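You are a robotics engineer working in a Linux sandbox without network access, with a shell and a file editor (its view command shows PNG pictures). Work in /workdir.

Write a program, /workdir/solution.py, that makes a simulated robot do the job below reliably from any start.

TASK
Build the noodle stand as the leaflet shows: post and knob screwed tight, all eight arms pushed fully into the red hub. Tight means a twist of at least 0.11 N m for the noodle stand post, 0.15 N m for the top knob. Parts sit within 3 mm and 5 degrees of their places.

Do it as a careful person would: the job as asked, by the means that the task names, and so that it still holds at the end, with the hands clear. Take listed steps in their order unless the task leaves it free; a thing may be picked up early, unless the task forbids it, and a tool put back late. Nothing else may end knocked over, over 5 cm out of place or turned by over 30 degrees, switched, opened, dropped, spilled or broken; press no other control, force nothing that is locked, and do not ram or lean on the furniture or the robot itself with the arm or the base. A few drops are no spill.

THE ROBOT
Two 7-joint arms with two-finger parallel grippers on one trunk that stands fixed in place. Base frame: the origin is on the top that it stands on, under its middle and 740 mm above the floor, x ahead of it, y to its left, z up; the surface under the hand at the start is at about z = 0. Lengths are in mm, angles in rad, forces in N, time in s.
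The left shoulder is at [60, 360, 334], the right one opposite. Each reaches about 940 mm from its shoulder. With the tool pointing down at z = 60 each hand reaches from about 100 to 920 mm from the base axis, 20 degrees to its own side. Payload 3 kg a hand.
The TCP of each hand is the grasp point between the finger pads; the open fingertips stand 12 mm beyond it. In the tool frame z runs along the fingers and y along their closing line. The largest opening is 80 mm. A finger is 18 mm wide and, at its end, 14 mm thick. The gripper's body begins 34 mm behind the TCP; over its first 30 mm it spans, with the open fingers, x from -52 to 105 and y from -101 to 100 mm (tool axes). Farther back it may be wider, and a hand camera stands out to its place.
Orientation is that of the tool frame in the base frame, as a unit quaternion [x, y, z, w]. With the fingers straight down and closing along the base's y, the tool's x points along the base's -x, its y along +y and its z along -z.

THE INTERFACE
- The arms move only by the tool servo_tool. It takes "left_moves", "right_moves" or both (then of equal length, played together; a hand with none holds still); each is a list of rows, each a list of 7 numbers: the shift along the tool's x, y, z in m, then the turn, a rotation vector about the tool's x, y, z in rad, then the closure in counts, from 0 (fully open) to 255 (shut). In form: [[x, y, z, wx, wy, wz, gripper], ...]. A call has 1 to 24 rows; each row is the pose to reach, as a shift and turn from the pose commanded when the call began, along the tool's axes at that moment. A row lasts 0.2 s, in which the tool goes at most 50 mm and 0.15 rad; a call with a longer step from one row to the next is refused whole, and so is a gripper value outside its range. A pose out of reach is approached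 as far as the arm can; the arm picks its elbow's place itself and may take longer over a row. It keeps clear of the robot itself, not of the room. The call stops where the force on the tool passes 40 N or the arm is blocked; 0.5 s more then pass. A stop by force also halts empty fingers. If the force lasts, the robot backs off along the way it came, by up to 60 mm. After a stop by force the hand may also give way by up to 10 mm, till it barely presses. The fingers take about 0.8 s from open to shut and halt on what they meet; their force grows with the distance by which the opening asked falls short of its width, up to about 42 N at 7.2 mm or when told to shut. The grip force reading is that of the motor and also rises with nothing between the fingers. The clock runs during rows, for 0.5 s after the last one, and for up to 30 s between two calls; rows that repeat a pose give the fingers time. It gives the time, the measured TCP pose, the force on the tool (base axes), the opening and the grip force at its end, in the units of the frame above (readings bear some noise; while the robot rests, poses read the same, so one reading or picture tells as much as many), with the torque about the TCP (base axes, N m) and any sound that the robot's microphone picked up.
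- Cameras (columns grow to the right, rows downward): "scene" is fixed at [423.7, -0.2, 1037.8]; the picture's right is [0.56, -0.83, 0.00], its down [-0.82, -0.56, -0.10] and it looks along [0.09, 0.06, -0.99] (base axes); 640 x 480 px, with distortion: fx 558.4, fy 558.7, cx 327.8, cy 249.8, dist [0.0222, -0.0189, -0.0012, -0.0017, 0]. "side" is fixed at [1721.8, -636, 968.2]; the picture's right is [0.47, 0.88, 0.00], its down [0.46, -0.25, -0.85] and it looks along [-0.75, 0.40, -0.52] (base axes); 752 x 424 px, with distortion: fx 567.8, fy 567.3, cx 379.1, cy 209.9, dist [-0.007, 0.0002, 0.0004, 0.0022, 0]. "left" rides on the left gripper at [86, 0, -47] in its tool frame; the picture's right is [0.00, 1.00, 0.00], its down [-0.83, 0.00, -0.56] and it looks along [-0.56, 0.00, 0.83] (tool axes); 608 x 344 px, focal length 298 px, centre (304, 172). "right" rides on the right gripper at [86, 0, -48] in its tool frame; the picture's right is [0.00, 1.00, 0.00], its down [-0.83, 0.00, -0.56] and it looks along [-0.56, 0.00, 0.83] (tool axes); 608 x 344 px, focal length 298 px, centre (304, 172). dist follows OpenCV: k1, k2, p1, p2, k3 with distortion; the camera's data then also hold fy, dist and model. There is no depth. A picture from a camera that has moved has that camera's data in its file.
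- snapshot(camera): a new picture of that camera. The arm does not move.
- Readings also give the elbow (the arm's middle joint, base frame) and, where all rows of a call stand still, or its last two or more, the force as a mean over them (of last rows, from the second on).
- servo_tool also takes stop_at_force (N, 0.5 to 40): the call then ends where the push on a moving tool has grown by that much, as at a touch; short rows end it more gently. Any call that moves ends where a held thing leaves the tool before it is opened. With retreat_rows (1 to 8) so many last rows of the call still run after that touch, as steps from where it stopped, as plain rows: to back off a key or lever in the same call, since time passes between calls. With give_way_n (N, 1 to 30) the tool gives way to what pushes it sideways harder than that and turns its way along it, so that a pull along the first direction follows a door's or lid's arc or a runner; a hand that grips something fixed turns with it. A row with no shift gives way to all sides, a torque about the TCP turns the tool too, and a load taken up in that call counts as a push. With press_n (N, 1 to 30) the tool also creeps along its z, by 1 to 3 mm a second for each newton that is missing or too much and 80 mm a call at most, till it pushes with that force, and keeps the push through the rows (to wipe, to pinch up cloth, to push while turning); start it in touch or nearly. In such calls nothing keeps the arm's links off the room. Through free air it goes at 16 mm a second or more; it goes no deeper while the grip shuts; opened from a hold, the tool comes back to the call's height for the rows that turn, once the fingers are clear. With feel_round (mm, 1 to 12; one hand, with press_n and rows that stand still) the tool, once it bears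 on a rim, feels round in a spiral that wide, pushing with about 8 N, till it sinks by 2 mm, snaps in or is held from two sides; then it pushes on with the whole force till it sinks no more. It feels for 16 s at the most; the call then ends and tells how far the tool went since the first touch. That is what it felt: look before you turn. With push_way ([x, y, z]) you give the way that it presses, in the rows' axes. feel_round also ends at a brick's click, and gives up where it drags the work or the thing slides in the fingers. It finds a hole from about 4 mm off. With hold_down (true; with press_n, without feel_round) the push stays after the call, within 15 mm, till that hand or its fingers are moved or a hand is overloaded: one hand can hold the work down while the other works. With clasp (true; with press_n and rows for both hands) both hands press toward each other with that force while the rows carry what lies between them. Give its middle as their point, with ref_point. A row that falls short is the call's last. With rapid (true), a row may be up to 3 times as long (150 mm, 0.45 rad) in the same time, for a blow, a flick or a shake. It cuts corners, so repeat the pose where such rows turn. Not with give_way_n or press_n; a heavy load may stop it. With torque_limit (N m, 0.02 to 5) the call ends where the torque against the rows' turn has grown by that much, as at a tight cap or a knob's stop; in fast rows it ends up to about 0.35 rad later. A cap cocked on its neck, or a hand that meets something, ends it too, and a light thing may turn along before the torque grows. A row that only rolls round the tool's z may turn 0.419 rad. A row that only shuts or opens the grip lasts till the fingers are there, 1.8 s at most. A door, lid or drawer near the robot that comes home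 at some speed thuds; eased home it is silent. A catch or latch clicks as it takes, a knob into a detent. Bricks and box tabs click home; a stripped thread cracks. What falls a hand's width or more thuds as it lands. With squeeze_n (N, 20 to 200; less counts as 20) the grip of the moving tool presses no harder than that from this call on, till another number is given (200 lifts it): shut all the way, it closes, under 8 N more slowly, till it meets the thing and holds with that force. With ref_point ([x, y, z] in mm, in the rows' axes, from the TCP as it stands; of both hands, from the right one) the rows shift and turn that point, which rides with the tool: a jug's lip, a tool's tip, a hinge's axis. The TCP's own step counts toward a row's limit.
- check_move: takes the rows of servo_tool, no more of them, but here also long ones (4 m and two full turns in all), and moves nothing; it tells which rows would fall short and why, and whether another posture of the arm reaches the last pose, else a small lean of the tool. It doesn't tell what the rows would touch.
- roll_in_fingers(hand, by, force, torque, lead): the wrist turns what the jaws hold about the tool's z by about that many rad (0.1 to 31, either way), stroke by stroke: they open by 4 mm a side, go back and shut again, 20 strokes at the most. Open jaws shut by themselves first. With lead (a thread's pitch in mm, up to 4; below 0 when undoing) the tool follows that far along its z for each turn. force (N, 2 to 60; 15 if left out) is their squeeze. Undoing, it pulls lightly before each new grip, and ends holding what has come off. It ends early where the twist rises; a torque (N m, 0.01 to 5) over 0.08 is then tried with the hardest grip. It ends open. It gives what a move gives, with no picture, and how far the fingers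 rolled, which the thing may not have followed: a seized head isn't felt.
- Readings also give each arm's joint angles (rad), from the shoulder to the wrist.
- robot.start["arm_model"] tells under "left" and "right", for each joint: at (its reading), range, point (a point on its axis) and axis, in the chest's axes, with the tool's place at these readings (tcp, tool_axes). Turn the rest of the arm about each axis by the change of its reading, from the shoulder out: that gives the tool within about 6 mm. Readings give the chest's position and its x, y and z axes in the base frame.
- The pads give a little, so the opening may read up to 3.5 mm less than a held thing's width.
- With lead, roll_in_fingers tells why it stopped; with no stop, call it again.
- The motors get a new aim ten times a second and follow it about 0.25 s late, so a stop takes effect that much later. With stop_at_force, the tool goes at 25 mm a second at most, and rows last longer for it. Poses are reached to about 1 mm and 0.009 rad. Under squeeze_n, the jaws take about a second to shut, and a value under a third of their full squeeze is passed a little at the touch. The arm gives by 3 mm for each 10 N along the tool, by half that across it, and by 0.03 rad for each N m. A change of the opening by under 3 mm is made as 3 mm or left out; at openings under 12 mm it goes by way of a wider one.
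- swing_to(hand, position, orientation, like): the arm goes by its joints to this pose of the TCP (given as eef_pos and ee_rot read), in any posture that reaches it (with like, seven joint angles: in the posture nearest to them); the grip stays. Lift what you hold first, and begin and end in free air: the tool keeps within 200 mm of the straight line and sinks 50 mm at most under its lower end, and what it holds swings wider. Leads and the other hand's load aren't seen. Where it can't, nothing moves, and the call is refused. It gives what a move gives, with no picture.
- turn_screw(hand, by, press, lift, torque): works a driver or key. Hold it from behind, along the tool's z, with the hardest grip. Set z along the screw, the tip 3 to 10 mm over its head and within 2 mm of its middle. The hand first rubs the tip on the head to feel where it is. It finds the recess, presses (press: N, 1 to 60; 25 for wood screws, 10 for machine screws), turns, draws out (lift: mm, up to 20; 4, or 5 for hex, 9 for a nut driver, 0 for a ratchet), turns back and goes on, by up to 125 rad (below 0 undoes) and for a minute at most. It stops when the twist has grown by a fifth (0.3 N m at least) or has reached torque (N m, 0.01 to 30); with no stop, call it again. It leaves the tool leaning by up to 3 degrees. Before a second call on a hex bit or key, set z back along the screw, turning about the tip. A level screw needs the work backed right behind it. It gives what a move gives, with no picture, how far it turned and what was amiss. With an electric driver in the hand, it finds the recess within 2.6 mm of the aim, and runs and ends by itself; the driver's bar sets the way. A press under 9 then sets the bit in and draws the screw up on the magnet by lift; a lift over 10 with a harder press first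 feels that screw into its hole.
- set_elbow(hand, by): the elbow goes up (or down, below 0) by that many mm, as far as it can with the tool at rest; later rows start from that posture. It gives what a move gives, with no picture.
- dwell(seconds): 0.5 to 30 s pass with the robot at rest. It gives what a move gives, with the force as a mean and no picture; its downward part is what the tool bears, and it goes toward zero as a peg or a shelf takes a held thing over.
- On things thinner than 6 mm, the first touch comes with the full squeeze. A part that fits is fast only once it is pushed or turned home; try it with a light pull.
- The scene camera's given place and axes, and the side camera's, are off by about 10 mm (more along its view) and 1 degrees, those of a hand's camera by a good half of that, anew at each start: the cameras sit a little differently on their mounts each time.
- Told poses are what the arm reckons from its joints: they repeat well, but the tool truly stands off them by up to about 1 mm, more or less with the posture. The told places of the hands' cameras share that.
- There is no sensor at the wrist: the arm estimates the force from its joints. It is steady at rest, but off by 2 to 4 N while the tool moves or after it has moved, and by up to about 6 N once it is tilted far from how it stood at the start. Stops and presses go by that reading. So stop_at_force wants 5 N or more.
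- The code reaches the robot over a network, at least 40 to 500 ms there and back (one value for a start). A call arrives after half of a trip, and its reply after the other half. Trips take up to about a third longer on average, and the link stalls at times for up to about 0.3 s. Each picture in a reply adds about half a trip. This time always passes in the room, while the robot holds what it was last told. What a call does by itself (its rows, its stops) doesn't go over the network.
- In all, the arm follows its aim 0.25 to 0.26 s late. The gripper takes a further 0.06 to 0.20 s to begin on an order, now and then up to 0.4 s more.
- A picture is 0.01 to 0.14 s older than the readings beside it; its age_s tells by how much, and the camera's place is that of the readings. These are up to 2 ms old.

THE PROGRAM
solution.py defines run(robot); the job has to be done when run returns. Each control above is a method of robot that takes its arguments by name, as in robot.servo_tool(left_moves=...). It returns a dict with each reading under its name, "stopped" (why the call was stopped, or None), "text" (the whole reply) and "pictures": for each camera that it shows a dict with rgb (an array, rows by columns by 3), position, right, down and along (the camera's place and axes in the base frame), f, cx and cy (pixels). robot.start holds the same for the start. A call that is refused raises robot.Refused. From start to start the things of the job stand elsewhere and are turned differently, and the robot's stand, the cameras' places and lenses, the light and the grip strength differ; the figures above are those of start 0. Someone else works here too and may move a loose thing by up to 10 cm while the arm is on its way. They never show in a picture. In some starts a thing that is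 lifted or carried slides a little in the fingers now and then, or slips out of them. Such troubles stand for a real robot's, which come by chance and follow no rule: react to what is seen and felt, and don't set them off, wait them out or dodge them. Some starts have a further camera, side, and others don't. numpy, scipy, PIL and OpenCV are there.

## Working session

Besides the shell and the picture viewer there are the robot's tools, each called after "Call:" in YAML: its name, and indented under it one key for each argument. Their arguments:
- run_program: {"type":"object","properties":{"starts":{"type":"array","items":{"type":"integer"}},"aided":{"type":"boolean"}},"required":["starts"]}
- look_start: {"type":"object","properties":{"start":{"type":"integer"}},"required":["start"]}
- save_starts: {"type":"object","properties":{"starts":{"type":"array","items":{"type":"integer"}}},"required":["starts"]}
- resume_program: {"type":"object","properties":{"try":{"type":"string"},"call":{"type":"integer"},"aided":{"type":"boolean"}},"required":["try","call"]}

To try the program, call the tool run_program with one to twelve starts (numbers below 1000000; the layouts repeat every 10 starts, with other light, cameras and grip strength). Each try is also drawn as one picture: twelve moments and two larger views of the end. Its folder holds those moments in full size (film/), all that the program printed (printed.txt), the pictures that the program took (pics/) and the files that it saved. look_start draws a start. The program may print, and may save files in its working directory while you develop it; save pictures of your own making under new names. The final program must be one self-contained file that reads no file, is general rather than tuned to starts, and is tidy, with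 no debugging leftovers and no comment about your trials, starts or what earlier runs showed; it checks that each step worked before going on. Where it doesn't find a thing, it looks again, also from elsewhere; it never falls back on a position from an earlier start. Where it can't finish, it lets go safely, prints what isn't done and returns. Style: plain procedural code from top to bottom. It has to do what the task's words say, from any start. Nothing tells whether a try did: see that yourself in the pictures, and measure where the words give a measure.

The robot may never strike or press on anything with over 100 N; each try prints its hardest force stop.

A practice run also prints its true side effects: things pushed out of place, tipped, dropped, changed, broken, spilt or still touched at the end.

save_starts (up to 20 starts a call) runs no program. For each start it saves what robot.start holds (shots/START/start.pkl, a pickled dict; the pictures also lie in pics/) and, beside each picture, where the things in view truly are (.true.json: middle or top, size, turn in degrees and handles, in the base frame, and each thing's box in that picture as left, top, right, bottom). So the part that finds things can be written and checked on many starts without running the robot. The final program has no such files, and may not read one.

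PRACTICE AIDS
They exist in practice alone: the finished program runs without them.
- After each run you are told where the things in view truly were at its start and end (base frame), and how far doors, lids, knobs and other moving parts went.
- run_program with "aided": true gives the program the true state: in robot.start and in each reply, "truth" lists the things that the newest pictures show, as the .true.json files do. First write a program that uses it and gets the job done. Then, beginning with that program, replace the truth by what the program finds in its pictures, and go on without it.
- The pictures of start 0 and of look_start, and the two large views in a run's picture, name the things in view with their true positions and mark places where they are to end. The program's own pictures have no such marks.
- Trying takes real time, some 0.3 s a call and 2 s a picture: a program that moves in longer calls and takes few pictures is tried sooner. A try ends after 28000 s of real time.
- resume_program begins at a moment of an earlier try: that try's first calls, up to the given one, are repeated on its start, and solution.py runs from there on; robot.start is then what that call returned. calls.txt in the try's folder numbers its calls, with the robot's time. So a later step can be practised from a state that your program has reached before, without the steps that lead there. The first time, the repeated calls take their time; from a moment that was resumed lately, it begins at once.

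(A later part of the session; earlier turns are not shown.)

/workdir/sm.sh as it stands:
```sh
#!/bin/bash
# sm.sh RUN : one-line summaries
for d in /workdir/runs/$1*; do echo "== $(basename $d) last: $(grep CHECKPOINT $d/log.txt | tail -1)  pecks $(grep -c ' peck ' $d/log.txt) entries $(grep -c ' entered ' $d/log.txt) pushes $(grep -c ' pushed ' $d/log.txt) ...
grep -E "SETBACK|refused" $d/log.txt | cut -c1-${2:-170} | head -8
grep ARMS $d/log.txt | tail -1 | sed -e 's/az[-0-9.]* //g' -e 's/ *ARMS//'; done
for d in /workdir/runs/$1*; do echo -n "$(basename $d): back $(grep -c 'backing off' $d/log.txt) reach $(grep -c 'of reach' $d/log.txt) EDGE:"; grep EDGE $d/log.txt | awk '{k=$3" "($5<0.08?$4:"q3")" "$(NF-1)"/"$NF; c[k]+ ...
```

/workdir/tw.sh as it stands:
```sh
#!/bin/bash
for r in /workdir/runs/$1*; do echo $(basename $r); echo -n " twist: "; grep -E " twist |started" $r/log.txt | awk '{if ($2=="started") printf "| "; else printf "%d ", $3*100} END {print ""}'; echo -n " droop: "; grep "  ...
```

Call:
run_program:
  starts: [32,40,41,43,44,45]
  aided: true

```text
start 32: the program ran to its end; ended at 2115 s after 1205 calls; force stops 0; side effects: none; picture: runs/047_start32/film.png
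truly, at the start (base frame, mm): noodle stand foot middle [572.0, -129.0, 20.0], turned 12.0 degrees; arm hub middle [404.0, 126.0, 22.0], turned 178.0 degrees; drying arm middle [627.0, -393.0, 23.0], turned -1.0 degrees; drying arm middle [585.0, -392.0, 23.0], turned -1.0 degrees; drying arm middle [543.0, -391.0, 23.0], turned -1.0 degrees; drying arm middle [501.0, -390.0, 23.0], turned -1.0 degrees; drying arm middle [619.0, 148.0, 23.0], turned -180.0 degrees; drying arm middle [577.0, 148.0, 23.0], turned -180.0 degrees; drying arm middle [535.0, 148.0, 23.0], turned -180.0 degrees; drying arm middle [493.0, 148.0, 23.0], turned -180.0 degrees; noodle stand post middle [440.0, -398.0, 30.0], turned -1.0 degrees; top knob middle [418.0, 270.0, 28.0], turned -94.0 degrees; left noodle board middle [521.0, -395.0, 13.0], turned 89.0 degrees; right noodle board middle [513.0, 152.0, 11.0], turned 90.0 degrees
truly, at the end (base frame, mm): noodle stand foot middle [573.0, -131.0, 20.0], turned 16.0 degrees; arm hub middle [573.0, -131.0, 199.0], turned -79.0 degrees; drying arm middle [591.0, -224.0, 196.0], turned 0.0 degrees; drying arm middle [556.0, -37.0, 196.0], turned 180.0 degrees; drying arm middle [479.0, -148.0, 196.0], turned -90.0 degrees; drying arm middle [667.0, -113.0, 196.0], turned 90.0 degrees; drying arm middle [652.0, -184.0, 196.0], turned 67.0 degrees; drying arm middle [494.0, -78.0, 196.0], turned -113.0 degrees; drying arm middle [520.0, -210.0, 196.0], turned -23.0 degrees; drying arm middle [626.0, -52.0, 196.0], turned 157.0 degrees; noodle stand post middle [573.0, -131.0, 126.0], turned -131.0 degrees; top knob middle [573.0, -131.0, 231.0], turned 128.0 degrees; left noodle board middle [522.0, -395.0, 13.0], turned 89.0 degrees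; small yellow t-shirt middle [167.0, -580.0, 38.0], its own corners (two of the hem, then the upper outer ends) [[166.0, -568.0, 27.0], [153.0, -586.0, 5.0], [226.0, -602.0, 5.0], [85.0, -620.0, 7.0]], the middle of its top edge [160.0, -641.0, 5.0], 18% lying open; ironing basket middle [170.0, -587.0, 23.0], turned 180.0 degrees
setback: the post does not get tight
setback: the post does not get tight
setback: the knob does not get tight
the stand is built

start 40: the program ran to its end; ended at 1484 s after 901 calls; force stops 0; side effects: none; picture: runs/047_start40/film.png
truly, at the start (base frame, mm): noodle stand foot middle [434.0, -7.0, 20.0], turned 112.0 degrees; arm hub middle [242.0, 79.0, 22.0], turned 135.0 degrees; drying arm middle [695.0, -112.0, 23.0], turned 48.0 degrees; drying arm middle [666.0, -143.0, 23.0], turned 48.0 degrees; drying arm middle [638.0, -174.0, 23.0], turned 48.0 degrees; drying arm middle [610.0, -205.0, 23.0], turned 48.0 degrees; drying arm middle [332.0, 263.0, 23.0], turned -135.0 degrees; drying arm middle [302.0, 233.0, 23.0], turned -135.0 degrees; drying arm middle [273.0, 204.0, 23.0], turned -135.0 degrees; drying arm middle [243.0, 174.0, 23.0], turned -135.0 degrees; noodle stand post middle [575.0, -256.0, 30.0], turned 48.0 degrees; top knob middle [166.0, 183.0, 28.0], turned -173.0 degrees; left noodle board middle [626.0, -193.0, 13.0], turned 138.0 degrees; right noodle board middle [254.0, 191.0, 11.0], turned 135.0 degrees; noodle stand leaflet middle [234.0, -226.0, 133.0], turned 123.0 degrees
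truly, at the end (base frame, mm): noodle stand foot middle [432.0, -5.0, 20.0], turned 170.0 degrees; arm hub middle [433.0, -5.0, 199.0], turned -88.0 degrees; drying arm middle [503.0, -70.0, 196.0], turned 36.0 degrees; drying arm middle [368.0, -74.0, 196.0], turned -54.0 degrees; drying arm middle [364.0, 61.0, 196.0], turned -144.0 degrees; drying arm middle [498.0, 65.0, 196.0], turned 126.0 degrees; drying arm middle [528.0, -1.0, 196.0], turned -77.0 degrees; drying arm middle [437.0, -100.0, 196.0], turned -167.0 degrees; drying arm middle [338.0, -7.0, 196.0], turned 102.0 degrees; drying arm middle [430.0, 91.0, 196.0], turned 12.0 degrees; noodle stand post middle [432.0, -5.0, 126.0], turned -104.0 degrees; top knob middle [432.0, -5.0, 231.0], turned -39.0 degrees; small yellow t-shirt middle [528.0, -574.0, 38.0], its own corners (two of the hem, then the upper outer ends) [[519.0, -566.0, 27.0], [523.0, -589.0, 5.0], [585.0, -548.0, 5.0], [499.0, -661.0, 7.0]], the middle of its top edge [566.0, -622.0, 5.0], 18% lying open; ironing basket middle [536.0, -577.0, 23.0], turned -135.0 degrees
setback: the arm does not go into the hole
the stand is built

start 41: the program ran to its end; ended at 1471 s after 940 calls; force stops 0; side effects: none; picture: runs/047_start41/film.png
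truly, at the start (base frame, mm): noodle stand foot middle [466.0, 20.0, 20.0], turned -125.0 degrees; arm hub middle [204.0, 63.0, 22.0], turned -148.0 degrees; drying arm middle [694.0, -102.0, 23.0], turned 48.0 degrees; drying arm middle [666.0, -133.0, 23.0], turned 48.0 degrees; drying arm middle [638.0, -164.0, 23.0], turned 48.0 degrees; drying arm middle [610.0, -195.0, 23.0], turned 48.0 degrees; drying arm middle [328.0, 257.0, 23.0], turned -136.0 degrees; drying arm middle [298.0, 227.0, 23.0], turned -136.0 degrees; drying arm middle [268.0, 198.0, 23.0], turned -136.0 degrees; drying arm middle [238.0, 168.0, 23.0], turned -136.0 degrees; noodle stand post middle [576.0, -247.0, 30.0], turned 48.0 degrees; top knob middle [117.0, 148.0, 28.0], turned -59.0 degrees; left noodle board middle [626.0, -183.0, 13.0], turned 138.0 degrees; noodle stand leaflet middle [344.0, -260.0, 133.0], turned 134.0 degrees
truly, at the end (base frame, mm): noodle stand foot middle [466.0, 21.0, 20.0], turned -33.0 degrees; arm hub middle [466.0, 21.0, 199.0], turned 51.0 degrees; drying arm middle [393.0, 81.0, 196.0], turned -140.0 degrees; drying arm middle [406.0, -53.0, 196.0], turned -50.0 degrees; drying arm middle [527.0, 94.0, 196.0], turned 129.0 degrees; drying arm middle [540.0, -40.0, 196.0], turned 40.0 degrees; drying arm middle [371.0, 11.0, 196.0], turned 107.0 degrees; drying arm middle [561.0, 30.0, 196.0], turned -74.0 degrees; drying arm middle [477.0, -74.0, 196.0], turned -163.0 degrees; drying arm middle [457.0, 116.0, 196.0], turned 16.0 degrees; noodle stand post middle [466.0, 21.0, 126.0], turned -43.0 degrees; top knob middle [466.0, 21.0, 231.0], turned 137.0 degrees; small yellow t-shirt middle [528.0, -574.0, 38.0], its own corners (two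 of the hem, then the upper outer ends) [[519.0, -566.0, 27.0], [523.0, -589.0, 5.0], [585.0, -548.0, 5.0], [499.0, -661.0, 7.0]], the middle of its top edge [566.0, -622.0, 5.0], 18% lying open; ironing basket middle [536.0, -577.0, 23.0], turned -135.0 degrees; noodle stand leaflet middle [344.0, -260.0, 133.0], turned 134.0 degrees
setback: the arm is not seen in the right hand
the stand is built

start 43: the program ran to its end; ended at 1290 s after 762 calls; force stops 0; side effects: none; picture: runs/047_start43/film.png
truly, at the start (base frame, mm): noodle stand foot middle [475.0, -120.0, 20.0], turned 82.0 degrees; arm hub middle [427.0, 85.0, 22.0], turned 90.0 degrees; drying arm middle [609.0, -372.0, 23.0], turned 2.0 degrees; drying arm middle [567.0, -374.0, 23.0], turned 2.0 degrees; drying arm middle [525.0, -375.0, 23.0], turned 2.0 degrees; drying arm middle [483.0, -376.0, 23.0], turned 2.0 degrees; drying arm middle [621.0, 151.0, 23.0], turned 180.0 degrees; drying arm middle [579.0, 151.0, 23.0], turned 180.0 degrees; drying arm middle [537.0, 151.0, 23.0], turned 180.0 degrees; drying arm middle [495.0, 151.0, 23.0], turned 180.0 degrees; noodle stand post middle [422.0, -387.0, 30.0], turned 2.0 degrees; top knob middle [409.0, 176.0, 28.0], turned 72.0 degrees; right noodle board middle [515.0, 155.0, 11.0], turned 90.0 degrees; left noodle board middle [503.0, -380.0, 13.0], turned 92.0 degrees
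truly, at the end (base frame, mm): noodle stand foot middle [475.0, -121.0, 20.0], turned 64.0 degrees; arm hub middle [476.0, -122.0, 199.0], turned 165.0 degrees; drying arm middle [568.0, -146.0, 196.0], turned 64.0 degrees; drying arm middle [451.0, -214.0, 196.0], turned -25.0 degrees; drying arm middle [383.0, -97.0, 196.0], turned 86.0 degrees; drying arm middle [501.0, -29.0, 196.0], turned 154.0 degrees; drying arm middle [558.0, -74.0, 196.0], turned 131.0 degrees; drying arm middle [524.0, -204.0, 196.0], turned 41.0 degrees; drying arm middle [394.0, -170.0, 196.0], turned -49.0 degrees; drying arm middle [428.0, -39.0, 196.0], turned -139.0 degrees; noodle stand post middle [475.0, -121.0, 126.0], turned -158.0 degrees; top knob middle [475.0, -121.0, 231.0], turned -99.0 degrees; left noodle board middle [501.0, -380.0, 13.0], turned 92.0 degrees; small yellow t-shirt middle [167.0, -579.0, 38.0], its own corners (two of the hem, then the upper outer ends) [[167.0, -568.0, 27.0], [153.0, -586.0, 5.0], [226.0, -602.0, 5.0], [85.0, -620.0, 7.0]], the middle of its top edge [160.0, -641.0, 5.0], 18% lying open; ironing basket middle [170.0, -587.0, 23.0], turned -180.0 degrees
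setback: the knob is no longer where it was
the stand is built

start 44: the program ran to its end; ended at 1498 s after 969 calls; force stops 0; side effects: none; picture: runs/047_start44/film.png
truly, at the start (base frame, mm): noodle stand foot middle [488.0, -119.0, 20.0], turned -86.0 degrees; arm hub middle [397.0, 48.0, 22.0], turned -140.0 degrees; drying arm middle [617.0, -361.0, 23.0], turned 5.0 degrees; drying arm middle [576.0, -364.0, 23.0], turned 5.0 degrees; drying arm middle [534.0, -367.0, 23.0], turned 5.0 degrees; drying arm middle [492.0, -371.0, 23.0], turned 5.0 degrees; drying arm middle [621.0, 151.0, 23.0], turned 180.0 degrees; drying arm middle [579.0, 151.0, 23.0], turned 180.0 degrees; drying arm middle [537.0, 151.0, 23.0], turned 180.0 degrees; drying arm middle [495.0, 151.0, 23.0], turned 180.0 degrees; noodle stand post middle [432.0, -385.0, 30.0], turned 5.0 degrees; top knob middle [321.0, 201.0, 19.0], turned 171.0 degrees; left noodle board middle [512.0, -373.0, 13.0], turned 95.0 degrees; right noodle board middle [515.0, 155.0, 11.0], turned 90.0 degrees; noodle stand leaflet middle [226.0, -29.0, 133.0], turned 92.0 degrees
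truly, at the end (base frame, mm): noodle stand foot middle [487.0, -118.0, 20.0], turned -152.0 degrees; arm hub middle [488.0, -119.0, 199.0], turned -104.0 degrees; drying arm middle [580.0, -142.0, 196.0], turned 65.0 degrees; drying arm middle [464.0, -211.0, 196.0], turned -25.0 degrees; drying arm middle [395.0, -96.0, 196.0], turned -115.0 degrees; drying arm middle [511.0, -26.0, 196.0], turned 155.0 degrees; drying arm middle [569.0, -69.0, 196.0], turned 132.0 degrees; drying arm middle [537.0, -200.0, 196.0], turned 42.0 degrees; drying arm middle [406.0, -167.0, 196.0], turned -48.0 degrees; drying arm middle [438.0, -37.0, 196.0], turned -138.0 degrees; noodle stand post middle [487.0, -118.0, 126.0], turned 156.0 degrees; top knob middle [487.0, -118.0, 231.0], turned 19.0 degrees; left noodle board middle [515.0, -373.0, 13.0], turned 95.0 degrees; small yellow t-shirt middle [167.0, -580.0, 38.0], its own corners (two of the hem, then the upper outer ends) [[166.0, -568.0, 27.0], [153.0, -586.0, 5.0], [226.0, -602.0, 5.0], [85.0, -620.0, 7.0]], the middle of its top edge [160.0, -641.0, 5.0], 18% lying open; ironing basket middle [170.0, -587.0, 23.0], turned 180.0 degrees
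setback: the post does not get tight
setback: the arm does not go into the hole
the stand is built

start 45: the program ran to its end; ended at 1369 s after 901 calls; force stops 0; side effects: none; picture: runs/047_start45/film.png
truly, at the start (base frame, mm): noodle stand foot middle [508.0, -111.0, 20.0], turned 106.0 degrees; arm hub middle [346.0, 123.0, 22.0], turned 93.0 degrees; drying arm middle [571.0, -371.0, 23.0], turned 0.0 degrees; drying arm middle [529.0, -371.0, 23.0], turned 0.0 degrees; drying arm middle [487.0, -371.0, 23.0], turned 0.0 degrees; drying arm middle [445.0, -371.0, 23.0], turned 0.0 degrees; drying arm middle [571.0, 151.0, 23.0], turned 180.0 degrees; drying arm middle [529.0, 151.0, 23.0], turned 180.0 degrees; drying arm middle [487.0, 151.0, 23.0], turned 180.0 degrees; drying arm middle [445.0, 151.0, 23.0], turned 180.0 degrees; noodle stand post middle [384.0, -380.0, 30.0], turned 0.0 degrees; top knob middle [389.0, 232.0, 28.0], turned -155.0 degrees; right noodle board middle [465.0, 155.0, 11.0], turned 90.0 degrees; left noodle board middle [465.0, -375.0, 13.0], turned 90.0 degrees
truly, at the end (base frame, mm): noodle stand foot middle [508.0, -113.0, 20.0], turned 81.0 degrees; arm hub middle [508.0, -112.0, 199.0], turned 169.0 degrees; drying arm middle [490.0, -206.0, 196.0], turned -22.0 degrees; drying arm middle [525.0, -19.0, 196.0], turned 159.0 degrees; drying arm middle [414.0, -95.0, 196.0], turned -111.0 degrees; drying arm middle [601.0, -130.0, 196.0], turned 69.0 degrees; drying arm middle [561.0, -192.0, 196.0], turned 44.0 degrees; drying arm middle [429.0, -166.0, 196.0], turned -45.0 degrees; drying arm middle [455.0, -33.0, 196.0], turned -135.0 degrees; drying arm middle [587.0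, -59.0, 196.0], turned 134.0 degrees; noodle stand post middle [508.0, -113.0, 126.0], turned -161.0 degrees; top knob middle [508.0, -113.0, 231.0], turned 46.0 degrees; left noodle board middle [464.0, -375.0, 13.0], turned 90.0 degrees; small yellow t-shirt middle [117.0, -580.0, 38.0], its own corners (two of the hem, then the upper outer ends) [[116.0, -568.0, 27.0], [103.0, -586.0, 5.0], [176.0, -602.0, 5.0], [35.0, -620.0, 7.0]], the middle of its top edge [110.0, -641.0, 5.0], 18% lying open; ironing basket middle [120.0, -587.0, 23.0], turned 180.0 degrees
setback: the post does not get tight
the stand is built
```

```bash
cd /workdir && ./tw.sh 047; ./sm.sh 047 | head -30
```

```text
047_start32
 twist: | 1 1 0 0 -4 7 1 3 0 2 -2 5 -6 0 -1 1 -1 0 0 -2 -1 -1 0 0 2 2 2 -1 -5 3 1 -6 -8 2 7 -11 -3 3 -8 -1 6 -1 11 1 23 21 | -7 0 -5 -5 0 -3 15 14 12 14 17 15 12 11 13 15 16 19 15 19 19 17 14 13 18 18 18 25 
 droop: 0 3 3 3 5 8 5 6  sides: 16 REL: -146/-21 -147/70 -147/57 -146/148 -147/135 -147/-129 -147/-141 -146/-142 -146/-137 -146/-44 -146/-57 -146/48 -146/35 -147/47 -147/149 -147/-94 -147/-95 -147/-96 -146/-96 -147/-97 -146/-97 -147/-98 -146/-98 -146/-99 -147/-99 -146/-100 -147/-100 -146/-101 -147/-101 last -147/-101
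047_start40
 twist: | -4 -24 15 19 | -1 -2 8 -1 4 -15 -6 25 27 
 droop: 5 5 5 6 4 5 2 3  sides: 27 REL: 104/164 105/-122 104/-135 104/-64 104/-79 105/-5 105/-19 105/-32 105/43 104/31 105/114 104/101 105/-172 105/176 89/70 85/67 86/66 85/66 86/65 last 86/65
047_start41
 twist: | 7 2 -2 -10 -17 20 37 | 11 4 2 4 -6 0 3 35 34 
 droop: -2 -2 0 -2 -4 -1 -3 -0  sides: 24 REL: -10/-73 -10/5 -10/-9 -10/-23 -11/52 -10/38 -10/115 -10/101 -10/174 -10/160 -10/-119 -10/-133 -10/-51 -10/-64 -10/-169 -10/-176 -10/-179 -11/-179 -10/-180 last -10/-180
047_start43
 twist: | 1 1 3 2 17 28 | 5 1 0 0 2 -2 33 26 
 droop: -0 -0 -2 -1 5 6 4 5  sides: 16 REL: 138/154 138/-122 138/-135 138/-45 138/-59 137/-58 137/32 137/18 137/104 138/89 137/90 138/-174 138/172 138/-95 138/-109 138/68 138/61 137/59 138/58 138/59 137/60 last 138/59
047_start44
 twist: | 7 2 1 4 7 0 -5 -1 5 -2 -2 2 0 -4 10 1 4 0 0 2 -1 -3 18 15 | 0 3 4 12 -4 0 3 22 13 28 
 droop: 1 4 0 2 4 2 3 3  sides: 18 REL: -51/-47 -51/26 -51/12 -52/85 -52/71 -51/146 -51/134 -51/-137 -51/-147 -51/-148 -51/-146 -51/-158 -52/-157 -51/-141 -51/-43 -52/-54 -51/-55 -51/-25 -51/59 -51/46 -51/-132 -52/-137 -51/-138 last -52/-137
047_start45
 twist: | 9 4 -2 6 0 -6 -2 -2 -13 15 -9 3 8 4 8 10 25 8 2 6 8 10 -11 -13 24 25 | 6 4 6 2 -8 0 31 26 
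 droop: 1 0 0 -1 4 3 3 2  sides: 16 REL: 118/-76 118/11 118/-3 118/84 118/70 118/165 118/152 118/151 118/-118 118/-132 118/-41 118/-54 118/34 118/20 118/-149 118/-152 118/-153 119/-153 119/-154 last 118/-153
== 047_start32 last: @1205 CHECKPOINT 13  pecks 3 entries 8 pushes 8 butts 0
@232 SETBACK mount_post the post does not get tight
@401 SETBACK mount_post the post does not get tight
@638 SETBACK mount_knob the knob does not get tight
 hub [ 573. -131.  199.] -79.0 0 | r94.7 z196 t92; r95.5 z196 t92; r95.5 z196 t92; r95.7 z196 t92; r95.1 z196 t92; r95.1 z196 t92; r95.1 z196 t92; r95.1 z196 t92
== 047_start40 last: @901 CHECKPOINT 13  pecks 3 entries 9 pushes 8 butts 0
@850 SETBACK mount_arm the arm does not go into the hole
 hub [433.  -5. 199.] -88.0 0 | r95.5 z196 t92; r94.8 z196 t92; r95.5 z196 t92; r95.5 z196 t92; r95.1 z196 t92; r95.1 z196 t92; r95.0 z196 t92; r96.0 z196 t92
== 047_start41 last: @940 CHECKPOINT 13  pecks 3 entries 8 pushes 8 butts 0
@536 SETBACK mount_arm the arm is not seen in the right hand
 hub [466.  21. 199.] 51.0 0 | r94.5 z196 t92; r95.3 z196 t92; r95.1 z196 t92; r95.9 z196 t92; r95.5 z196 t92; r95.4 z196 t92; r95.6 z196 t92; r95.4 z196 t92
== 047_start43 last: @762 CHECKPOINT 13  pecks 3 entries 8 pushes 8 butts 0
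@170 SETBACK mount_knob the knob is no longer where it was
 hub [ 476. -122.  199.] 165.0 0 | r95.1 z196 t92; r95.3 z196 t92; r96.3 z196 t92; r96.3 z196 t92; r95.0 z196 t92; r95.0 z196 t92; r95.0 z196 t92; r95.9 z196 t92
== 047_start44 last: @969 CHECKPOINT 13  pecks 5 entries 9 pushes 8 butts 0
@237 SETBACK mount_post the post does not get tight
@796 SETBACK mount_arm the arm does not go into the hole
 hub [ 488. -119.  199.] -104.0 0 | r94.8 z196 t92; r95.1 z196 t92; r95.8 z196 t92; r95.8 z196 t92; r95.2 z196 t92; r94.7 z196 t92; r95.0 z196 t92; r96.0 z196 t92
== 047_start45 last: @901 CHECKPOINT 13  pecks 3 entries 8 pushes 8 butts 0
@224 SETBACK mount_post the post does not get tight
 hub [ 508. -112.  199.] 169.0 0 | r95.7 z196 t92; r94.5 z196 t92; r95.5 z196 t92; r94.7 z196 t92; r96.0 z196 t92; r95.7 z196 t92; r95.1 z196 t92; r95.1 z196 t92
047_start32: back 0 reach 0 EDGE:
047_start40: back 0 reach 1 EDGE: left j4 take/rise x5; left q3 take/go_over x1; right q3 fetch/pass_across x6; right j7 fetch/pass_across x6; left j4 fetch/take x8; left j4 look_round/look_from x1; left j7 start_thread/turn_about x1; left q3 let_go/grip x4; right q3 close_on/grip x4; left j4 take/go_over x4; left q3 pass_across/withdraw x4; left q3 fetch/pass_across x4; left j7 let_go/grip x1; left q3 fetch/take x3;
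047_start41: back 0 reach 1 EDGE: left j4 take/rise x4; right j7 close_on/grip x1; left q3 take/go_over x1; left q3 take/rise x1; right j7 fetch/pass_across x3; right q3 fetch/pass_across x9; left j4 fetch/take x9; left j4 look_round/look_from x1; left j7 start_thread/turn_about x1; left q3 let_go/grip x1; right q3 close_on/grip x3; left j4 take/go_over x4; left q3 pass_across/withdraw x4; left q3 fetch/pass_across x1; left j7 fetch/pass_across x3; left j7 let_go/grip x4; left q3 fetch/take x2;
047_start43: back 0 reach 0 EDGE: right j4 hold_stand/swing x4;
047_start44: back 0 reach 0 EDGE: left q3 take/rise x1; left q3 persist/clear_hands x1; left j4 fetch/take x2; left q3 go_over/rise x1; left q3 screw_home/roll x8; left q3 clear_hands/grip x1; left q3 screw_on/screw_home x11; left j4 take/go_over x1; left q3 let_go/grip x13; left q3 pass_across/withdraw x1; left q3 fetch/pass_across x1;
047_start45: back 0 reach 0 EDGE: right q3 pass_post/rise x1;
```

```bash
cd /workdir; for r in 047_start32 047_start44 047_start45; do echo $r; f=runs/$r/log.txt; n=$(grep -n "started <post" $f | head -1 | cut -d: -f1); sed -n "$((n-8)),$((n+55))p" $f | grep -E "press_n|twist|SETB|started|height|peck" | sed -e 's/ q[-0-9.,]* / /' -e "s/{'press_n': \([0-9]*.[0-9]\)[0-9]*/P\1/" -e "s/'torque_limit'/tl/" | cut -c1-170; grep -E " height " -A1 $f | head -8 | cut -c1-150; done
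```

```text
047_start32
   75 124.1 l12 [572.6, -128.5, 195.2] F[-1.8, 1.2, 5.3] T[-0.04, -0.24, -0.08] w25.3 {'press_n': 6} | 
@75 peck [0. 0. 0.] [ 1.45  0.88 29.69]
   76 128.8 l20 [572.4, -129.8, 194.8] F[-2.2, -1.9, 4.1] T[0.21, 0.01, 0.01] w25.3 {'press_n': 6} | 
   77 133.2 l18 [573.5, -128.8, 194.2] F[2.1, -1.8, 5.7] T[0.17, -0.12, 0.08] w25.3 {'press_n': 6} | 
@77 started <post [574.3, -128.5, 108.7] z[-0.004, -0.005, 1.0] s0.00>
   83 148.2 l24 [574.9, -128.2, 193.7] F[0.0, -0.4, 5.2] T[0.09, 0.25, 0.02] w25.3 P7.8, tl: 0.4} | 
   84 150.6 l8 [575.3, -128.2, 193.6] F[-1.5, 0.8, 8.6] T[0.21, -0.03, -0.01] w25.3 P11.8} | 
@85 twist 0.010 195.773 11.800
   90 164.8 l24 [574.8, -131.0, 193.7] F[1.6, -6.5, 10.7] T[0.06, -0.02, 0.05] w25.3 P9.7, tl: 0.4} | 
   91 167.2 l8 [574.4, -131.3, 193.5] F[0.5, -6.5, 11.5] T[0.14, -0.09, -0.17] w25.3 P13.7} | 
@92 twist 0.010 194.973 13.700
   97 181.6 l24 [574.3, -128.5, 193.1] F[0.1, -4.1, 12.3] T[0.23, -0.18, -0.15] w25.3 P12.2, tl: 0.4} | 
   98 183.9 l8 [574.4, -128.5, 193.1] F[-3.2, -3.9, 14.6] T[0.28, 0.01, 0.01] w25.3 P16.2} | 
@99 twist 0.000 194.573 16.200
   104 198.0 l24 [574.0, -128.2, 193.2] F[-1.2, 1.0, 13.6] T[-0.13, -0.11, -0.27] w25.3 P13.4, tl: 0.4} | 
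   105 200.4 l8 [574.2, -128.3, 193.2] F[-4.0, 1.7, 18.8] T[0.16, 0.07, 0.02] w25.3 P17.4} | 
@106 twist 0.000 194.673 17.425
   111 215.0 l24 [574.6, -128.4, 193.3] F[-1.8, 0.5, 15.0] T[0.16, 0.01, -0.23] w25.3 P14.5, tl: 0.4} | 
   112 217.4 l8 [574.7, -128.5, 193.3] F[-5.2, 1.9, 20.1] T[0.11, -0.18, -0.05] w25.3 P18.5} | 
@113 twist -0.040 194.773 18.520
   118 231.8 l24 [574.6, -128.4, 193.2] F[-1.4, 3.4, 16.3] T[0.03, 0.37, -0.03] w25.3 P15.3, tl: 0.4} | 
   119 234.2 l8 [574.7, -128.4, 193.2] F[0.5, 2.2, 16.3] T[-0.12, -0.12, -0.06] w25.3 P19.3} | 
@120 twist 0.070 194.673 19.367
   125 248.2 l24 [574.3, -128.7, 193.3] F[0.1, 1.9, 16.5] T[0.0, -0.03, -0.07] w25.3 P16.1, tl: 0.4} | 
   126 250.6 l8 [574.4, -128.7, 193.3] F[-0.2, 1.9, 21.7] T[0.14, 0.1, -0.13] w25.3 P20.1} | 
@246 height <post [574.6, -128.4, 107.1] z[-0.0, -0.0, 1.0] s0.43> 1.108
      truth noodle stand post [575.0, -128.0, 128.0] -66.0 0 [28.0, 228.0]
--
@415 height <post [574.9, -128.4, 106.1] z[-0.0, 0.0, 1.0] s0.42> 0.063
      truth noodle stand post [575.0, -128.0, 127.0] 11.0 0 [27.0, 227.0]
--
@436 height <post [575.4, -128.5, 105.6] z[-0.0, 0.0, 1.0] s0.39> -0.432
      truth noodle stand post [576.0, -128.0, 126.0] -143.0 0 [26.0, 226.0]
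047_start44
   81 115.8 l12 [488.2, -119.9, 196.1] F[-0.5, 4.1, 6.7] T[0.04, -0.03, -0.15] w24.8 {'press_n': 6} | 
@81 peck [0. 0. 0.] [ 0.68  0.13 30.86]
   82 120.5 l20 [486.5, -122.1, 195.1] F[2.4, -1.3, 6.2] T[0.21, 0.05, -0.12] w25.2 {'press_n': 6} | 
   83 124.7 l18 [487.3, -120.3, 194.6] F[-2.5, 1.6, 6.7] T[0.08, -0.15, -0.16] w25.2 {'press_n': 6} | 
@83 started <post [486.6, -120.3, 109.4] z[0.008, -0.003, 1.0] s0.00>
   89 141.2 l24 [486.6, -120.8, 193.8] F[-0.4, 0.4, 10.5] T[-0.07, 0.04, -0.22] w25.2 P10.5, tl: 0.4} | 
   90 143.4 l8 [486.7, -120.9, 193.8] F[-2.4, 2.8, 13.9] T[0.11, 0.05, -0.09] w25.2 P14.5} | 
@91 twist 0.070 195.391 14.500
   96 157.1 l24 [486.0, -119.8, 193.2] F[-0.3, 0.9, 11.5] T[0.06, 0.07, -0.05] w25.2 P11.4, tl: 0.4} | 
   97 159.3 l8 [486.2, -120.0, 193.2] F[-1.6, 1.9, 13.6] T[-0.03, -0.06, -0.12] w25.2 P15.4} | 
@98 twist 0.020 194.391 15.400
   103 172.9 l24 [486.0, -120.4, 192.7] F[0.3, 3.7, 12.1] T[0.28, -0.21, -0.15] w25.2 P11.7, tl: 0.4} | 
   104 175.2 l8 [486.2, -120.6, 192.7] F[-0.8, 5.2, 15.8] T[-0.21, -0.03, -0.1] w25.2 P15.7} | 
@105 twist 0.010 193.500 15.733
   110 189.2 l24 [486.3, -120.3, 192.6] F[-0.2, 4.7, 11.6] T[-0.19, 0.09, -0.17] w24.8 P12.4, tl: 0.4} | 
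   111 191.5 l8 [486.7, -120.3, 192.6] F[-3.0, 6.0, 18.6] T[0.05, 0.03, -0.1] w24.8 P16.4} | 
@112 twist 0.040 193.500 16.475
   117 205.2 l24 [487.0, -121.0, 192.6] F[0.0, 0.7, 11.9] T[0.14, -0.19, -0.06] w25.2 P13.3, tl: 0.4} | 
   118 207.4 l8 [487.1, -121.0, 192.6] F[-1.2, 2.7, 17.7] T[0.06, -0.09, -0.07] w25.2 P17.3} | 
@119 twist 0.070 193.500 17.340
   124 221.2 l24 [486.7, -120.5, 192.5] F[1.3, 0.0, 13.4] T[0.2, 0.29, -0.24] w25.2 P13.8, tl: 0.4} | 
   125 223.6 l8 [486.6, -120.6, 192.5] F[3.9, 0.1, 17.3] T[0.14, 0.48, -0.09] w25.2 P17.8} | 
@126 twist 0.000 193.500 17.867
   131 237.1 l24 [486.6, -120.1, 192.5] F[0.4, 0.9, 14.1] T[0.16, 0.25, 0.01] w25.2 P14.1, tl: 0.4} | 
   132 239.3 l8 [486.7, -120.2, 192.5] F[-0.2, 1.5, 17.6] T[0.1, 0.16, -0.07] w25.2 P18.1} | 
@251 height <post [486.9, -120.6, 106.1] z[-0.0, 0.0, 1.0] s0.40> 0.062
      truth noodle stand post [487.0, -120.0, 127.0] 42.0 0 [27.0, 227.0]
--
@272 height <post [487.5, -122.3, 105.2] z[-0.0, 0.0, 1.0] s0.40> -0.763
      truth noodle stand post [488.0, -122.0, 126.0] -142.0 0 [26.0, 226.0]
--
@306 height <hub [488.3, -123.1, 198.7] yaw2.1 s0.93> -0.287
      truth arm hub [488.0, -122.0, 199.0] -42.0 0 [186.0, 212.0]
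047_start45
   75 108.2 l12 [508.3, -111.2, 195.7] F[-1.4, 5.2, 7.0] T[-0.14, 0.17, 0.04] w25.2 {'press_n': 6} | 
@75 peck [0. 0. 0.] [-0.05 -0.14 31.03]
   76 112.8 l20 [508.8, -111.9, 195.0] F[1.5, 3.1, 6.8] T[-0.09, 0.24, -0.07] w25.2 {'press_n': 6} | 
   77 117.1 l18 [508.8, -112.1, 194.5] F[1.4, 3.3, 7.0] T[-0.41, 0.45, -0.09] w25.2 {'press_n': 6} | 
@77 started <post [508.6, -111.8, 109.8] z[-0.002, -0.002, 1.0] s0.00>
   83 130.2 l24 [508.6, -112.0, 194.5] F[-1.8, 2.2, 9.7] T[-0.17, 0.19, -0.13] w25.2 P8.0, tl: 0.4} | 
   84 132.5 l8 [509.2, -112.2, 193.6] F[-1.6, 7.4, 12.0] T[-0.39, 0.14, 0.04] w25.2 P12.0} | 
@85 twist 0.090 194.585 12.000
   90 140.9 l8 [508.9, -112.4, 193.7] F[-3.2, 4.0, 14.4] T[-0.24, 0.0, -0.05] w25.0 P13.8} | 
@91 twist 0.040 193.685 13.850
   96 156.6 l24 [509.2, -112.3, 193.4] F[-1.8, 1.7, 11.8] T[-0.11, 0.12, -0.12] w25.2 P10.5, tl: 0.4} | 
   97 158.8 l8 [509.1, -112.4, 193.4] F[0.1, 1.4, 12.7] T[-0.14, 0.16, 0.07] w25.2 P14.5} | 
@98 twist -0.020 193.500 14.533
   103 172.8 l24 [509.1, -111.9, 193.4] F[2.5, -0.7, 13.2] T[0.3, 0.19, 0.07] w25.2 P11.8, tl: 0.4} | 
   104 175.1 l8 [508.9, -112.1, 193.3] F[1.7, 1.2, 16.8] T[0.07, 0.34, -0.02] w25.2 P15.8} | 
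@105 twist 0.060 193.500 15.800
   110 188.7 l24 [508.7, -111.4, 193.3] F[-1.4, 2.8, 12.3] T[-0.24, 0.18, 0.12] w24.8 P12.8, tl: 0.4} | 
   111 190.9 l8 [508.8, -111.5, 193.2] F[-2.5, 1.4, 17.1] T[0.06, 0.35, 0.06] w25.0 P16.8} | 
@112 twist 0.000 193.500 16.800
   117 204.4 l24 [508.5, -111.4, 193.1] F[0.7, 2.6, 11.8] T[-0.15, 0.45, -0.09] w25.2 P13.0, tl: 0.4} | 
   118 206.7 l8 [508.7, -111.6, 193.1] F[-1.9, 5.9, 21.8] T[-0.2, 0.55, -0.1] w25.2 P17.0} | 
@119 twist -0.060 193.500 17.033
   124 220.9 l24 [508.7, -111.9, 193.3] F[0.0, 3.8, 15.4] T[0.02, 0.27, -0.08] w25.2 P13.5, tl: 0.4} | 
   125 223.1 l8 [508.8, -112.0, 193.3] F[-2.0, 5.9, 16.1] T[-0.32, -0.13, 0.01] w25.2 P17.5} | 
@238 height <post [508.1, -111.5, 107.0] z[0.0, -0.0, 1.0] s0.44> 1.042
      truth noodle stand post [508.0, -111.0, 128.0] -32.0 0 [28.0, 228.0]
--
@273 height <post [505.6, -111.8, 105.4] z[-0.0, -0.0, 1.0] s0.49> -0.583
      truth noodle stand post [506.0, -112.0, 126.0] -150.0 0 [26.0, 226.0]
--
@308 height <hub [505.3, -111.6, 198.6] yaw-0.2 s0.98> -0.422
      truth arm hub [506.0, -111.0, 199.0] 180.0 0 [186.0, 212.0]
```

```bash
cd /workdir && f=runs/047_start32/log.txt; grep -E "^   (9[2-9]|10[0-6]) " $f | sed -e "s/{'press_n': \([0-9]*.[0-9]\)[0-9]*/P\1/" | cut -c1-200; echo; f=runs/045_start32/log.txt;  n=$(grep -n "started <post" $f | head -1 | cut -d: -f1); sed -n "$((n-3)),$((n+30))p" $f | cut -c1-200;  f=runs/047_start32/log.txt; echo; grep -E "^   (41[6-9]|42[0-9]|43[0-2]) " $f | sed -e "s/{'press_n': \([0-9]*.[0-9]\)[0-9]*/P\1/" | cut -c1-200
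```

```text
   92 169.2 l1 [574.5, -131.2, 193.5] F[-1.4, -2.2, -1.7] T[0.03, -0.25, -0.18] w37.2 q0.77,-0.593,1.101,-3.044  | 
   93 170.1 l1 [573.8, -128.0, 193.4] F[-2.1, -5.1, 4.7] T[0.21, -0.29, -0.16] w37.2 q0.773,-0.592,1.105,-3.056  | 
   94 173.9 l15 [574.1, -128.7, 195.3] F[0.1, -6.9, 8.2] T[0.24, 0.01, 0.02] w37.2 q-0.061,0.038,1.002,1.553  | 
   95 174.8 l1 [574.0, -128.7, 195.3] F[-0.2, -6.8, 8.2] T[0.23, 0.01, -0.01] w37.2 q-0.061,0.037,1.002,1.548  | 
   96 176.0 l1 [574.5, -128.4, 194.5] F[-0.7, -6.0, 7.6] T[0.05, -0.09, -0.01] w25.3 q-0.059,0.042,1.002,1.545  | 
   97 181.6 l24 [574.3, -128.5, 193.1] F[0.1, -4.1, 12.3] T[0.23, -0.18, -0.15] w25.3 q0.738,-0.565,1.094,-2.822 P12.2, 'torque_limit': 0.4} | 
   98 183.9 l8 [574.4, -128.5, 193.1] F[-3.2, -3.9, 14.6] T[0.28, 0.01, 0.01] w25.3 q0.775,-0.599,1.107,-3.047 P16.2} | 
   99 185.5 l1 [574.2, -128.3, 193.2] F[-0.5, -5.4, -2.8] T[0.4, 0.0, 0.01] w37.2 q0.775,-0.599,1.105,-3.044  | 
   100 186.4 l1 [574.1, -128.0, 193.1] F[-0.7, -3.8, 5.8] T[0.07, -0.04, -0.05] w37.2 q0.777,-0.597,1.11,-3.056  | 
   101 190.2 l15 [575.1, -128.0, 194.1] F[-1.8, -3.7, 8.1] T[0.14, -0.3, -0.07] w37.2 q-0.059,0.038,0.997,1.548  | 
   102 191.1 l1 [575.0, -128.0, 194.1] F[-2.5, -3.8, 8.1] T[0.19, -0.37, -0.07] w37.2 q-0.058,0.037,0.995,1.543  | 
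   103 192.5 l1 [575.0, -128.0, 194.1] F[-3.2, -2.4, 8.4] T[0.14, -0.35, -0.07] w25.3 q-0.058,0.038,1.002,1.543  | 
   104 198.0 l24 [574.0, -128.2, 193.2] F[-1.2, 1.0, 13.6] T[-0.13, -0.11, -0.27] w25.3 q0.744,-0.569,1.093,-2.826 P13.4, 'torque_limit': 0.4} | 
   105 200.4 l8 [574.2, -128.3, 193.2] F[-4.0, 1.7, 18.8] T[0.16, 0.07, 0.02] w25.3 q0.78,-0.6,1.101,-3.046 P17.4} | 
   106 202.4 l1 [574.1, -128.2, 193.3] F[-1.4, -0.6, -0.9] T[-0.04, -0.13, 0.02] w37.2 q0.78,-0.6,1.101,-3.046  | 

@74 peck [0. 0. 0.] [ 0.76  0.44 32.49]
   75 122.7 l20 [573.2, -130.2, 194.9] F[-1.7, -0.7, 6.4] T[0.08, 0.01, 0.02] w25.3 q0.389,-0.271,1.012,-0.997 {'press_n': 6} | 
   76 127.0 l18 [573.5, -129.7, 194.4] F[-0.1, -2.1, 4.5] T[0.31, -0.13, -0.09] w25.3 q0.785,-0.607,1.127,-3.274 {'press_n': 6} | 
@76 started <post [573.5, -129.5, 111.3] z[0.006, 0.003, 1.0] s0.00>
   77 128.6 l1 [573.5, -129.7, 194.5] F[-0.6, -3.3, -1.3] T[0.25, -0.15, -0.08] w37.2 q0.785,-0.606,1.127,-3.274  | 
   78 129.5 l1 [573.5, -129.6, 195.4] F[-0.5, -3.4, -2.9] T[0.2, -0.19, -0.09] w37.2 q0.787,-0.606,1.129,-3.274  | 
   79 133.3 l15 [573.1, -129.7, 195.3] F[0.3, -0.1, -1.5] T[-0.03, -0.19, 0.05] w37.2 q-0.068,0.051,1.012,1.532  | 
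   80 134.2 l1 [573.0, -129.8, 196.6] F[0.0, -1.2, -1.5] T[0.11, -0.23, 0.02] w37.2 q-0.07,0.047,1.0,1.534  | 
   81 135.4 l1 [573.2, -129.9, 196.3] F[1.2, -2.7, -0.8] T[0.16, -0.23, 0.02] w25.3 q-0.07,0.047,1.002,1.534  | 
   82 140.9 l24 [573.6, -130.1, 193.5] F[-0.6, -0.9, 9.4] T[0.07, 0.05, -0.09] w25.3 q0.735,-0.559,1.086,-2.831 {'press_n': 9, 'torque_limit': 0.4} | 
   83 142.5 l1 [573.7, -129.9, 193.6] F[-0.3, -0.9, -0.6] T[-0.02, -0.07, -0.11] w37.2 q0.735,-0.559,1.086,-2.834  | 
@83 twist 0.020 196.081 9
   84 143.4 l1 [573.1, -129.7, 193.6] F[1.2, -1.6, 0.2] T[0.06, 0.02, -0.12] w37.2 q0.731,-0.564,1.091,-2.829  | 
   85 147.0 l14 [573.4, -128.8, 193.5] F[-0.4, -2.0, 0.9] T[0.19, -0.22, -0.08] w37.2 q-0.061,0.044,0.993,1.562  | 
   86 147.9 l1 [573.2, -128.8, 193.6] F[0.4, -1.6, -1.8] T[0.14, -0.06, -0.09] w37.2 q-0.059,0.045,1.007,1.559  | 
   87 149.3 l1 [573.2, -128.9, 193.7] F[-0.1, -2.8, -2.1] T[0.27, -0.11, -0.06] w25.3 q-0.058,0.044,1.007,1.55  | 
   88 154.8 l24 [573.8, -129.4, 193.0] F[-4.1, 4.1, 11.0] T[-0.13, -0.13, -0.08] w25.3 q0.74,-0.565,1.096,-2.822 {'press_n': 9, 'torque_limit': 0.4} | 
   89 156.9 l1 [573.7, -129.3, 192.9] F[-1.5, -1.8, -2.1] T[0.04, -0.26, -0.03] w37.2 q0.74,-0.565,1.093,-2.822  | 
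@89 twist -0.050 195.081 9
   90 157.8 l1 [573.1, -128.8, 192.8] F[-0.2, -2.8, 0.1] T[0.16, -0.18, -0.07] w37.2 q0.742,-0.565,1.091,-2.82  | 
   91 161.4 l14 [573.5, -128.7, 193.0] F[-0.4, -3.1, 0.0] T[0.33, 0.0, -0.04] w37.2 q-0.054,0.042,1.004,1.566  | 
   92 162.3 l1 [573.2, -129.3, 193.0] F[0.6, -3.2, -2.5] T[0.28, 0.06, -0.06] w37.2 q-0.052,0.04,1.005,1.557  | 
   93 163.7 l1 [573.1, -130.0, 193.2] F[0.1, -3.8, -3.4] T[0.22, -0.07, -0.02] w25.3 q-0.054,0.033,1.012,1.562  | 
   94 169.2 l24 [575.2, -130.9, 192.2] F[2.7, -0.7, 9.9] T[-0.28, -0.01, -0.05] w25.3 q0.744,-0.574,1.096,-2.829 {'press_n': 9, 'torque_limit': 0.4} | 
   95 170.9 l1 [575.2, -130.8, 192.3] F[-0.3, -0.1, 0.0] T[-0.08, -0.07, -0.04] w37.2 q0.744,-0.574,1.096,-2.829  | 
@95 twist -0.010 194.081 9
   96 171.8 l1 [571.7, -128.3, 192.1] F[1.0, -3.1, 1.3] T[0.14, -0.05, 0.09] w37.2 q0.744,-0.572,1.105,-2.826  | 
   97 175.4 l14 [572.4, -129.2, 192.6] F[-0.3, -2.5, 3.7] T[-0.08, -0.09, -0.1] w37.2 q-0.052,0.033,1.004,1.567  | 
   98 176.3 l1 [573.2, -129.4, 192.6] F[0.1, -0.8, -0.6] T[-0.17, -0.04, -0.11] w37.2 q-0.049,0.037,0.998,1.555  | 
   99 177.7 l1 [573.4, -129.3, 192.6] F[0.5, -1.3, 0.0] T[-0.08, -0.01, -0.12] w25.1 q-0.049,0.035,0.997,1.559  | 
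   100 184.0 l24 [574.5, -129.8, 191.6] F[1.5, -1.4, 8.4] T[0.07, -0.05, 0.13] w25.3 q0.745,-0.576,1.098,-2.822 {'press_n': 9, 'torque_limit': 0.4} | 
   101 186.0 l1 [574.5, -129.7, 191.7] F[0.6, -1.6, -1.6] T[-0.04, -0.01, 0.01] w37.2 q0.745,-0.576,1.1,-2.82  | 
@101 twist 0.120 193.500 9
   102 186.9 l1 [572.9, -129.0, 191.8] F[0.0, -0.8, -0.6] T[-0.06, -0.12, 0.03] w37.2 q0.749,-0.576,1.096,-2.827  | 

   416 931.6 l0 [574.8, -128.1, 319.0] F[-0.6, -0.5, -2.1] T[0.03, -0.05, -0.15] w65.1 q0.052,-0.031,1.265,-0.775 swing_to | 
   417 932.9 l3 [575.0, -129.5, 197.0] F[-0.9, -1.4, -1.6] T[0.18, -0.21, -0.09] w60.3 q0.024,-0.01,1.0,-0.773  | 
   418 933.9 l1 [574.8, -129.2, 196.7] F[0.0, -1.2, -2.3] T[0.16, -0.11, -0.05] w60.3 q0.024,-0.012,1.0,-0.773  | 
   419 936.2 l8 [574.8, -128.5, 197.0] F[1.2, -1.0, -1.0] T[-0.03, 0.03, -0.19] w60.3 q-0.424,0.304,1.03,1.717  | 
   420 937.2 l1 [574.4, -128.5, 192.1] F[-0.1, -1.6, -1.4] T[0.15, 0.06, -0.1] w60.3 q-0.419,0.304,1.025,1.709  | 
   421 938.5 l1 [574.3, -128.4, 192.1] F[-1.0, -1.2, -1.2] T[0.18, 0.06, -0.09] w25.3 q-0.419,0.304,1.025,1.709  | 
   422 945.7 l24 [575.3, -128.7, 191.7] F[-0.5, 0.7, 8.5] T[0.02, -0.1, 0.09] w25.3 q0.487,-0.361,1.026,-2.786 P7.6, 'torque_limit': 0.4} | 
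   423 948.1 l8 [576.0, -129.2, 191.7] F[-0.6, 2.5, 12.7] T[0.04, 0.0, 0.12] w25.3 q0.529,-0.4,1.026,-3.002 P11.6} | 
   424 950.1 l1 [575.9, -129.2, 191.8] F[0.9, -1.4, -2.7] T[0.04, 0.05, -0.11] w37.2 q0.529,-0.4,1.025,-3.002  | 
   425 951.0 l1 [574.4, -128.7, 191.9] F[2.3, -4.1, 3.6] T[0.4, -0.06, -0.2] w37.2 q0.534,-0.387,1.052,-3.018  | 
   426 952.6 l4 [573.4, -128.4, 191.6] F[-1.0, -6.2, 5.0] T[0.35, -0.28, -0.09] w37.2 q0.34,-0.239,1.016,-1.887  | 
   427 953.5 l1 [573.6, -128.4, 191.6] F[-2.9, -4.8, 4.4] T[0.28, -0.35, -0.07] w37.2 q0.34,-0.241,1.019,-1.888  | 
   428 954.6 l1 [574.1, -128.7, 191.8] F[-1.0, -4.7, 4.2] T[0.11, -0.29, -0.1] w25.3 q0.34,-0.243,1.018,-1.887  | 
   429 957.0 l8 [574.5, -128.4, 191.7] F[-4.1, -0.6, 18.0] T[0.23, -0.09, 0.26] w25.3 q0.379,-0.283,1.016,-2.094 P16.5} | 
   430 959.0 l1 [574.0, -128.1, 191.8] F[0.1, -3.5, -1.0] T[0.27, -0.04, 0.05] w37.2 q0.379,-0.284,1.014,-2.093  | 
   431 960.4 l3 [574.4, -127.0, 308.0] F[0.5, -2.0, -1.2] T[0.13, -0.02, 0.02] w37.2 q0.421,-0.237,1.258,-2.143  | 
   432 961.3 l1 [574.5, -126.9, 319.3] F[-1.6, -1.1, -2.8] T[-0.01, -0.22, -0.14] w37.2 q0.422,-0.236,1.283,-2.145  | 
```

```bash
cd /workdir && f=runs/047_start32/log.txt; n=$(grep -n "started <knob" $f | head -1 | cut -d: -f1); sed -n "$((n+45)),$((n+230))p" $f | grep -E -B1 "l8 .*press_n|twist" | grep -E "^   .*w3[01]|twist" | sed -e 's/ q[-0-9.,]* / /' -e "s/{'press_n': \([0-9]*.[0-9]\)[0-9]*/P\1/" -e 's/T\[[^,]*,[^,]*,/T/' | awk '/twist/{print s " => " $3; s=""; next} {s=s" "$4$5$6" "$7$8$9" "$11" "$13}' | cut -c1-170
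```

```text
 [576.3,-129.0,240.0] F[-3.2,0.6,4.4] -0.08] P3.5} => 0.000
 [578.0,-128.2,238.3] F[1.5,-0.3,5.5] -0.15] P3.5} => -0.030
 [577.6,-128.3,237.9] F[0.6,1.1,0.3] -0.04] P1.0, [578.0,-128.7,236.9] F[-1.3,0.0,3.0] 0.21] P3.7} => 0.150
 [578.1,-128.5,236.4] F[-1.0,2.1,5.0] 0.16] P4.6} => 0.140
 [577.9,-128.9,238.9] F[1.0,-2.7,-1.0] -0.11] | [577.9,-129.2,237.3] F[-1.7,0.4,4.2] 0.07] P5.7} => 0.120
 [578.3,-128.5,235.5] F[0.8,0.1,5.4] 0.22] P6.7} => 0.140
 [578.3,-128.2,235.5] F[0.2,-1.0,6.1] 0.08] P7.6} => 0.170
 [577.9,-129.0,234.8] F[-1.4,0.7,5.7] -0.03] P7.5} => 0.150
 [577.7,-128.6,235.8] F[1.9,-1.0,6.9] 0.08] P7.4} => 0.120
 [577.3,-129.3,234.7] F[0.0,-0.8,8.6] -0.05] P7.4} => 0.110
 [577.3,-128.4,235.1] F[1.0,-0.6,6.2] 0.09] P7.3} => 0.130
 [577.4,-129.0,237.9] F[-1.8,-1.2,-1.9] 0.08] | [577.7,-129.2,236.1] F[-0.9,-0.8,5.8] 0.07] P7.2} => 0.150
 [578.2,-129.3,236.0] F[-2.8,-1.5,3.8] 0.22] P7.2} => 0.160
 [578.1,-129.0,235.1] F[-0.2,1.1,6.6] 0.13] P7.1} => 0.190
 [577.7,-129.2,236.2] F[-2.6,0.0,9.4] 0.17] P7.2} => 0.150
 [578.1,-128.9,235.2] F[-2.5,-0.8,4.5] 0.09] P7.1} => 0.190
 [578.7,-128.5,235.7] F[-2.1,0.3,6.2] 0.22] P7.1} => 0.190
 [578.2,-128.5,237.4] F[0.3,-1.2,-2.3] 0.07] | [578.2,-128.8,235.6] F[0.4,-1.3,5.8] 0.23] P7.1} => 0.170
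 [580.2,-128.0,235.8] F[-0.6,-0.4,0.0] 0.11] P4.6} => 0.140
```

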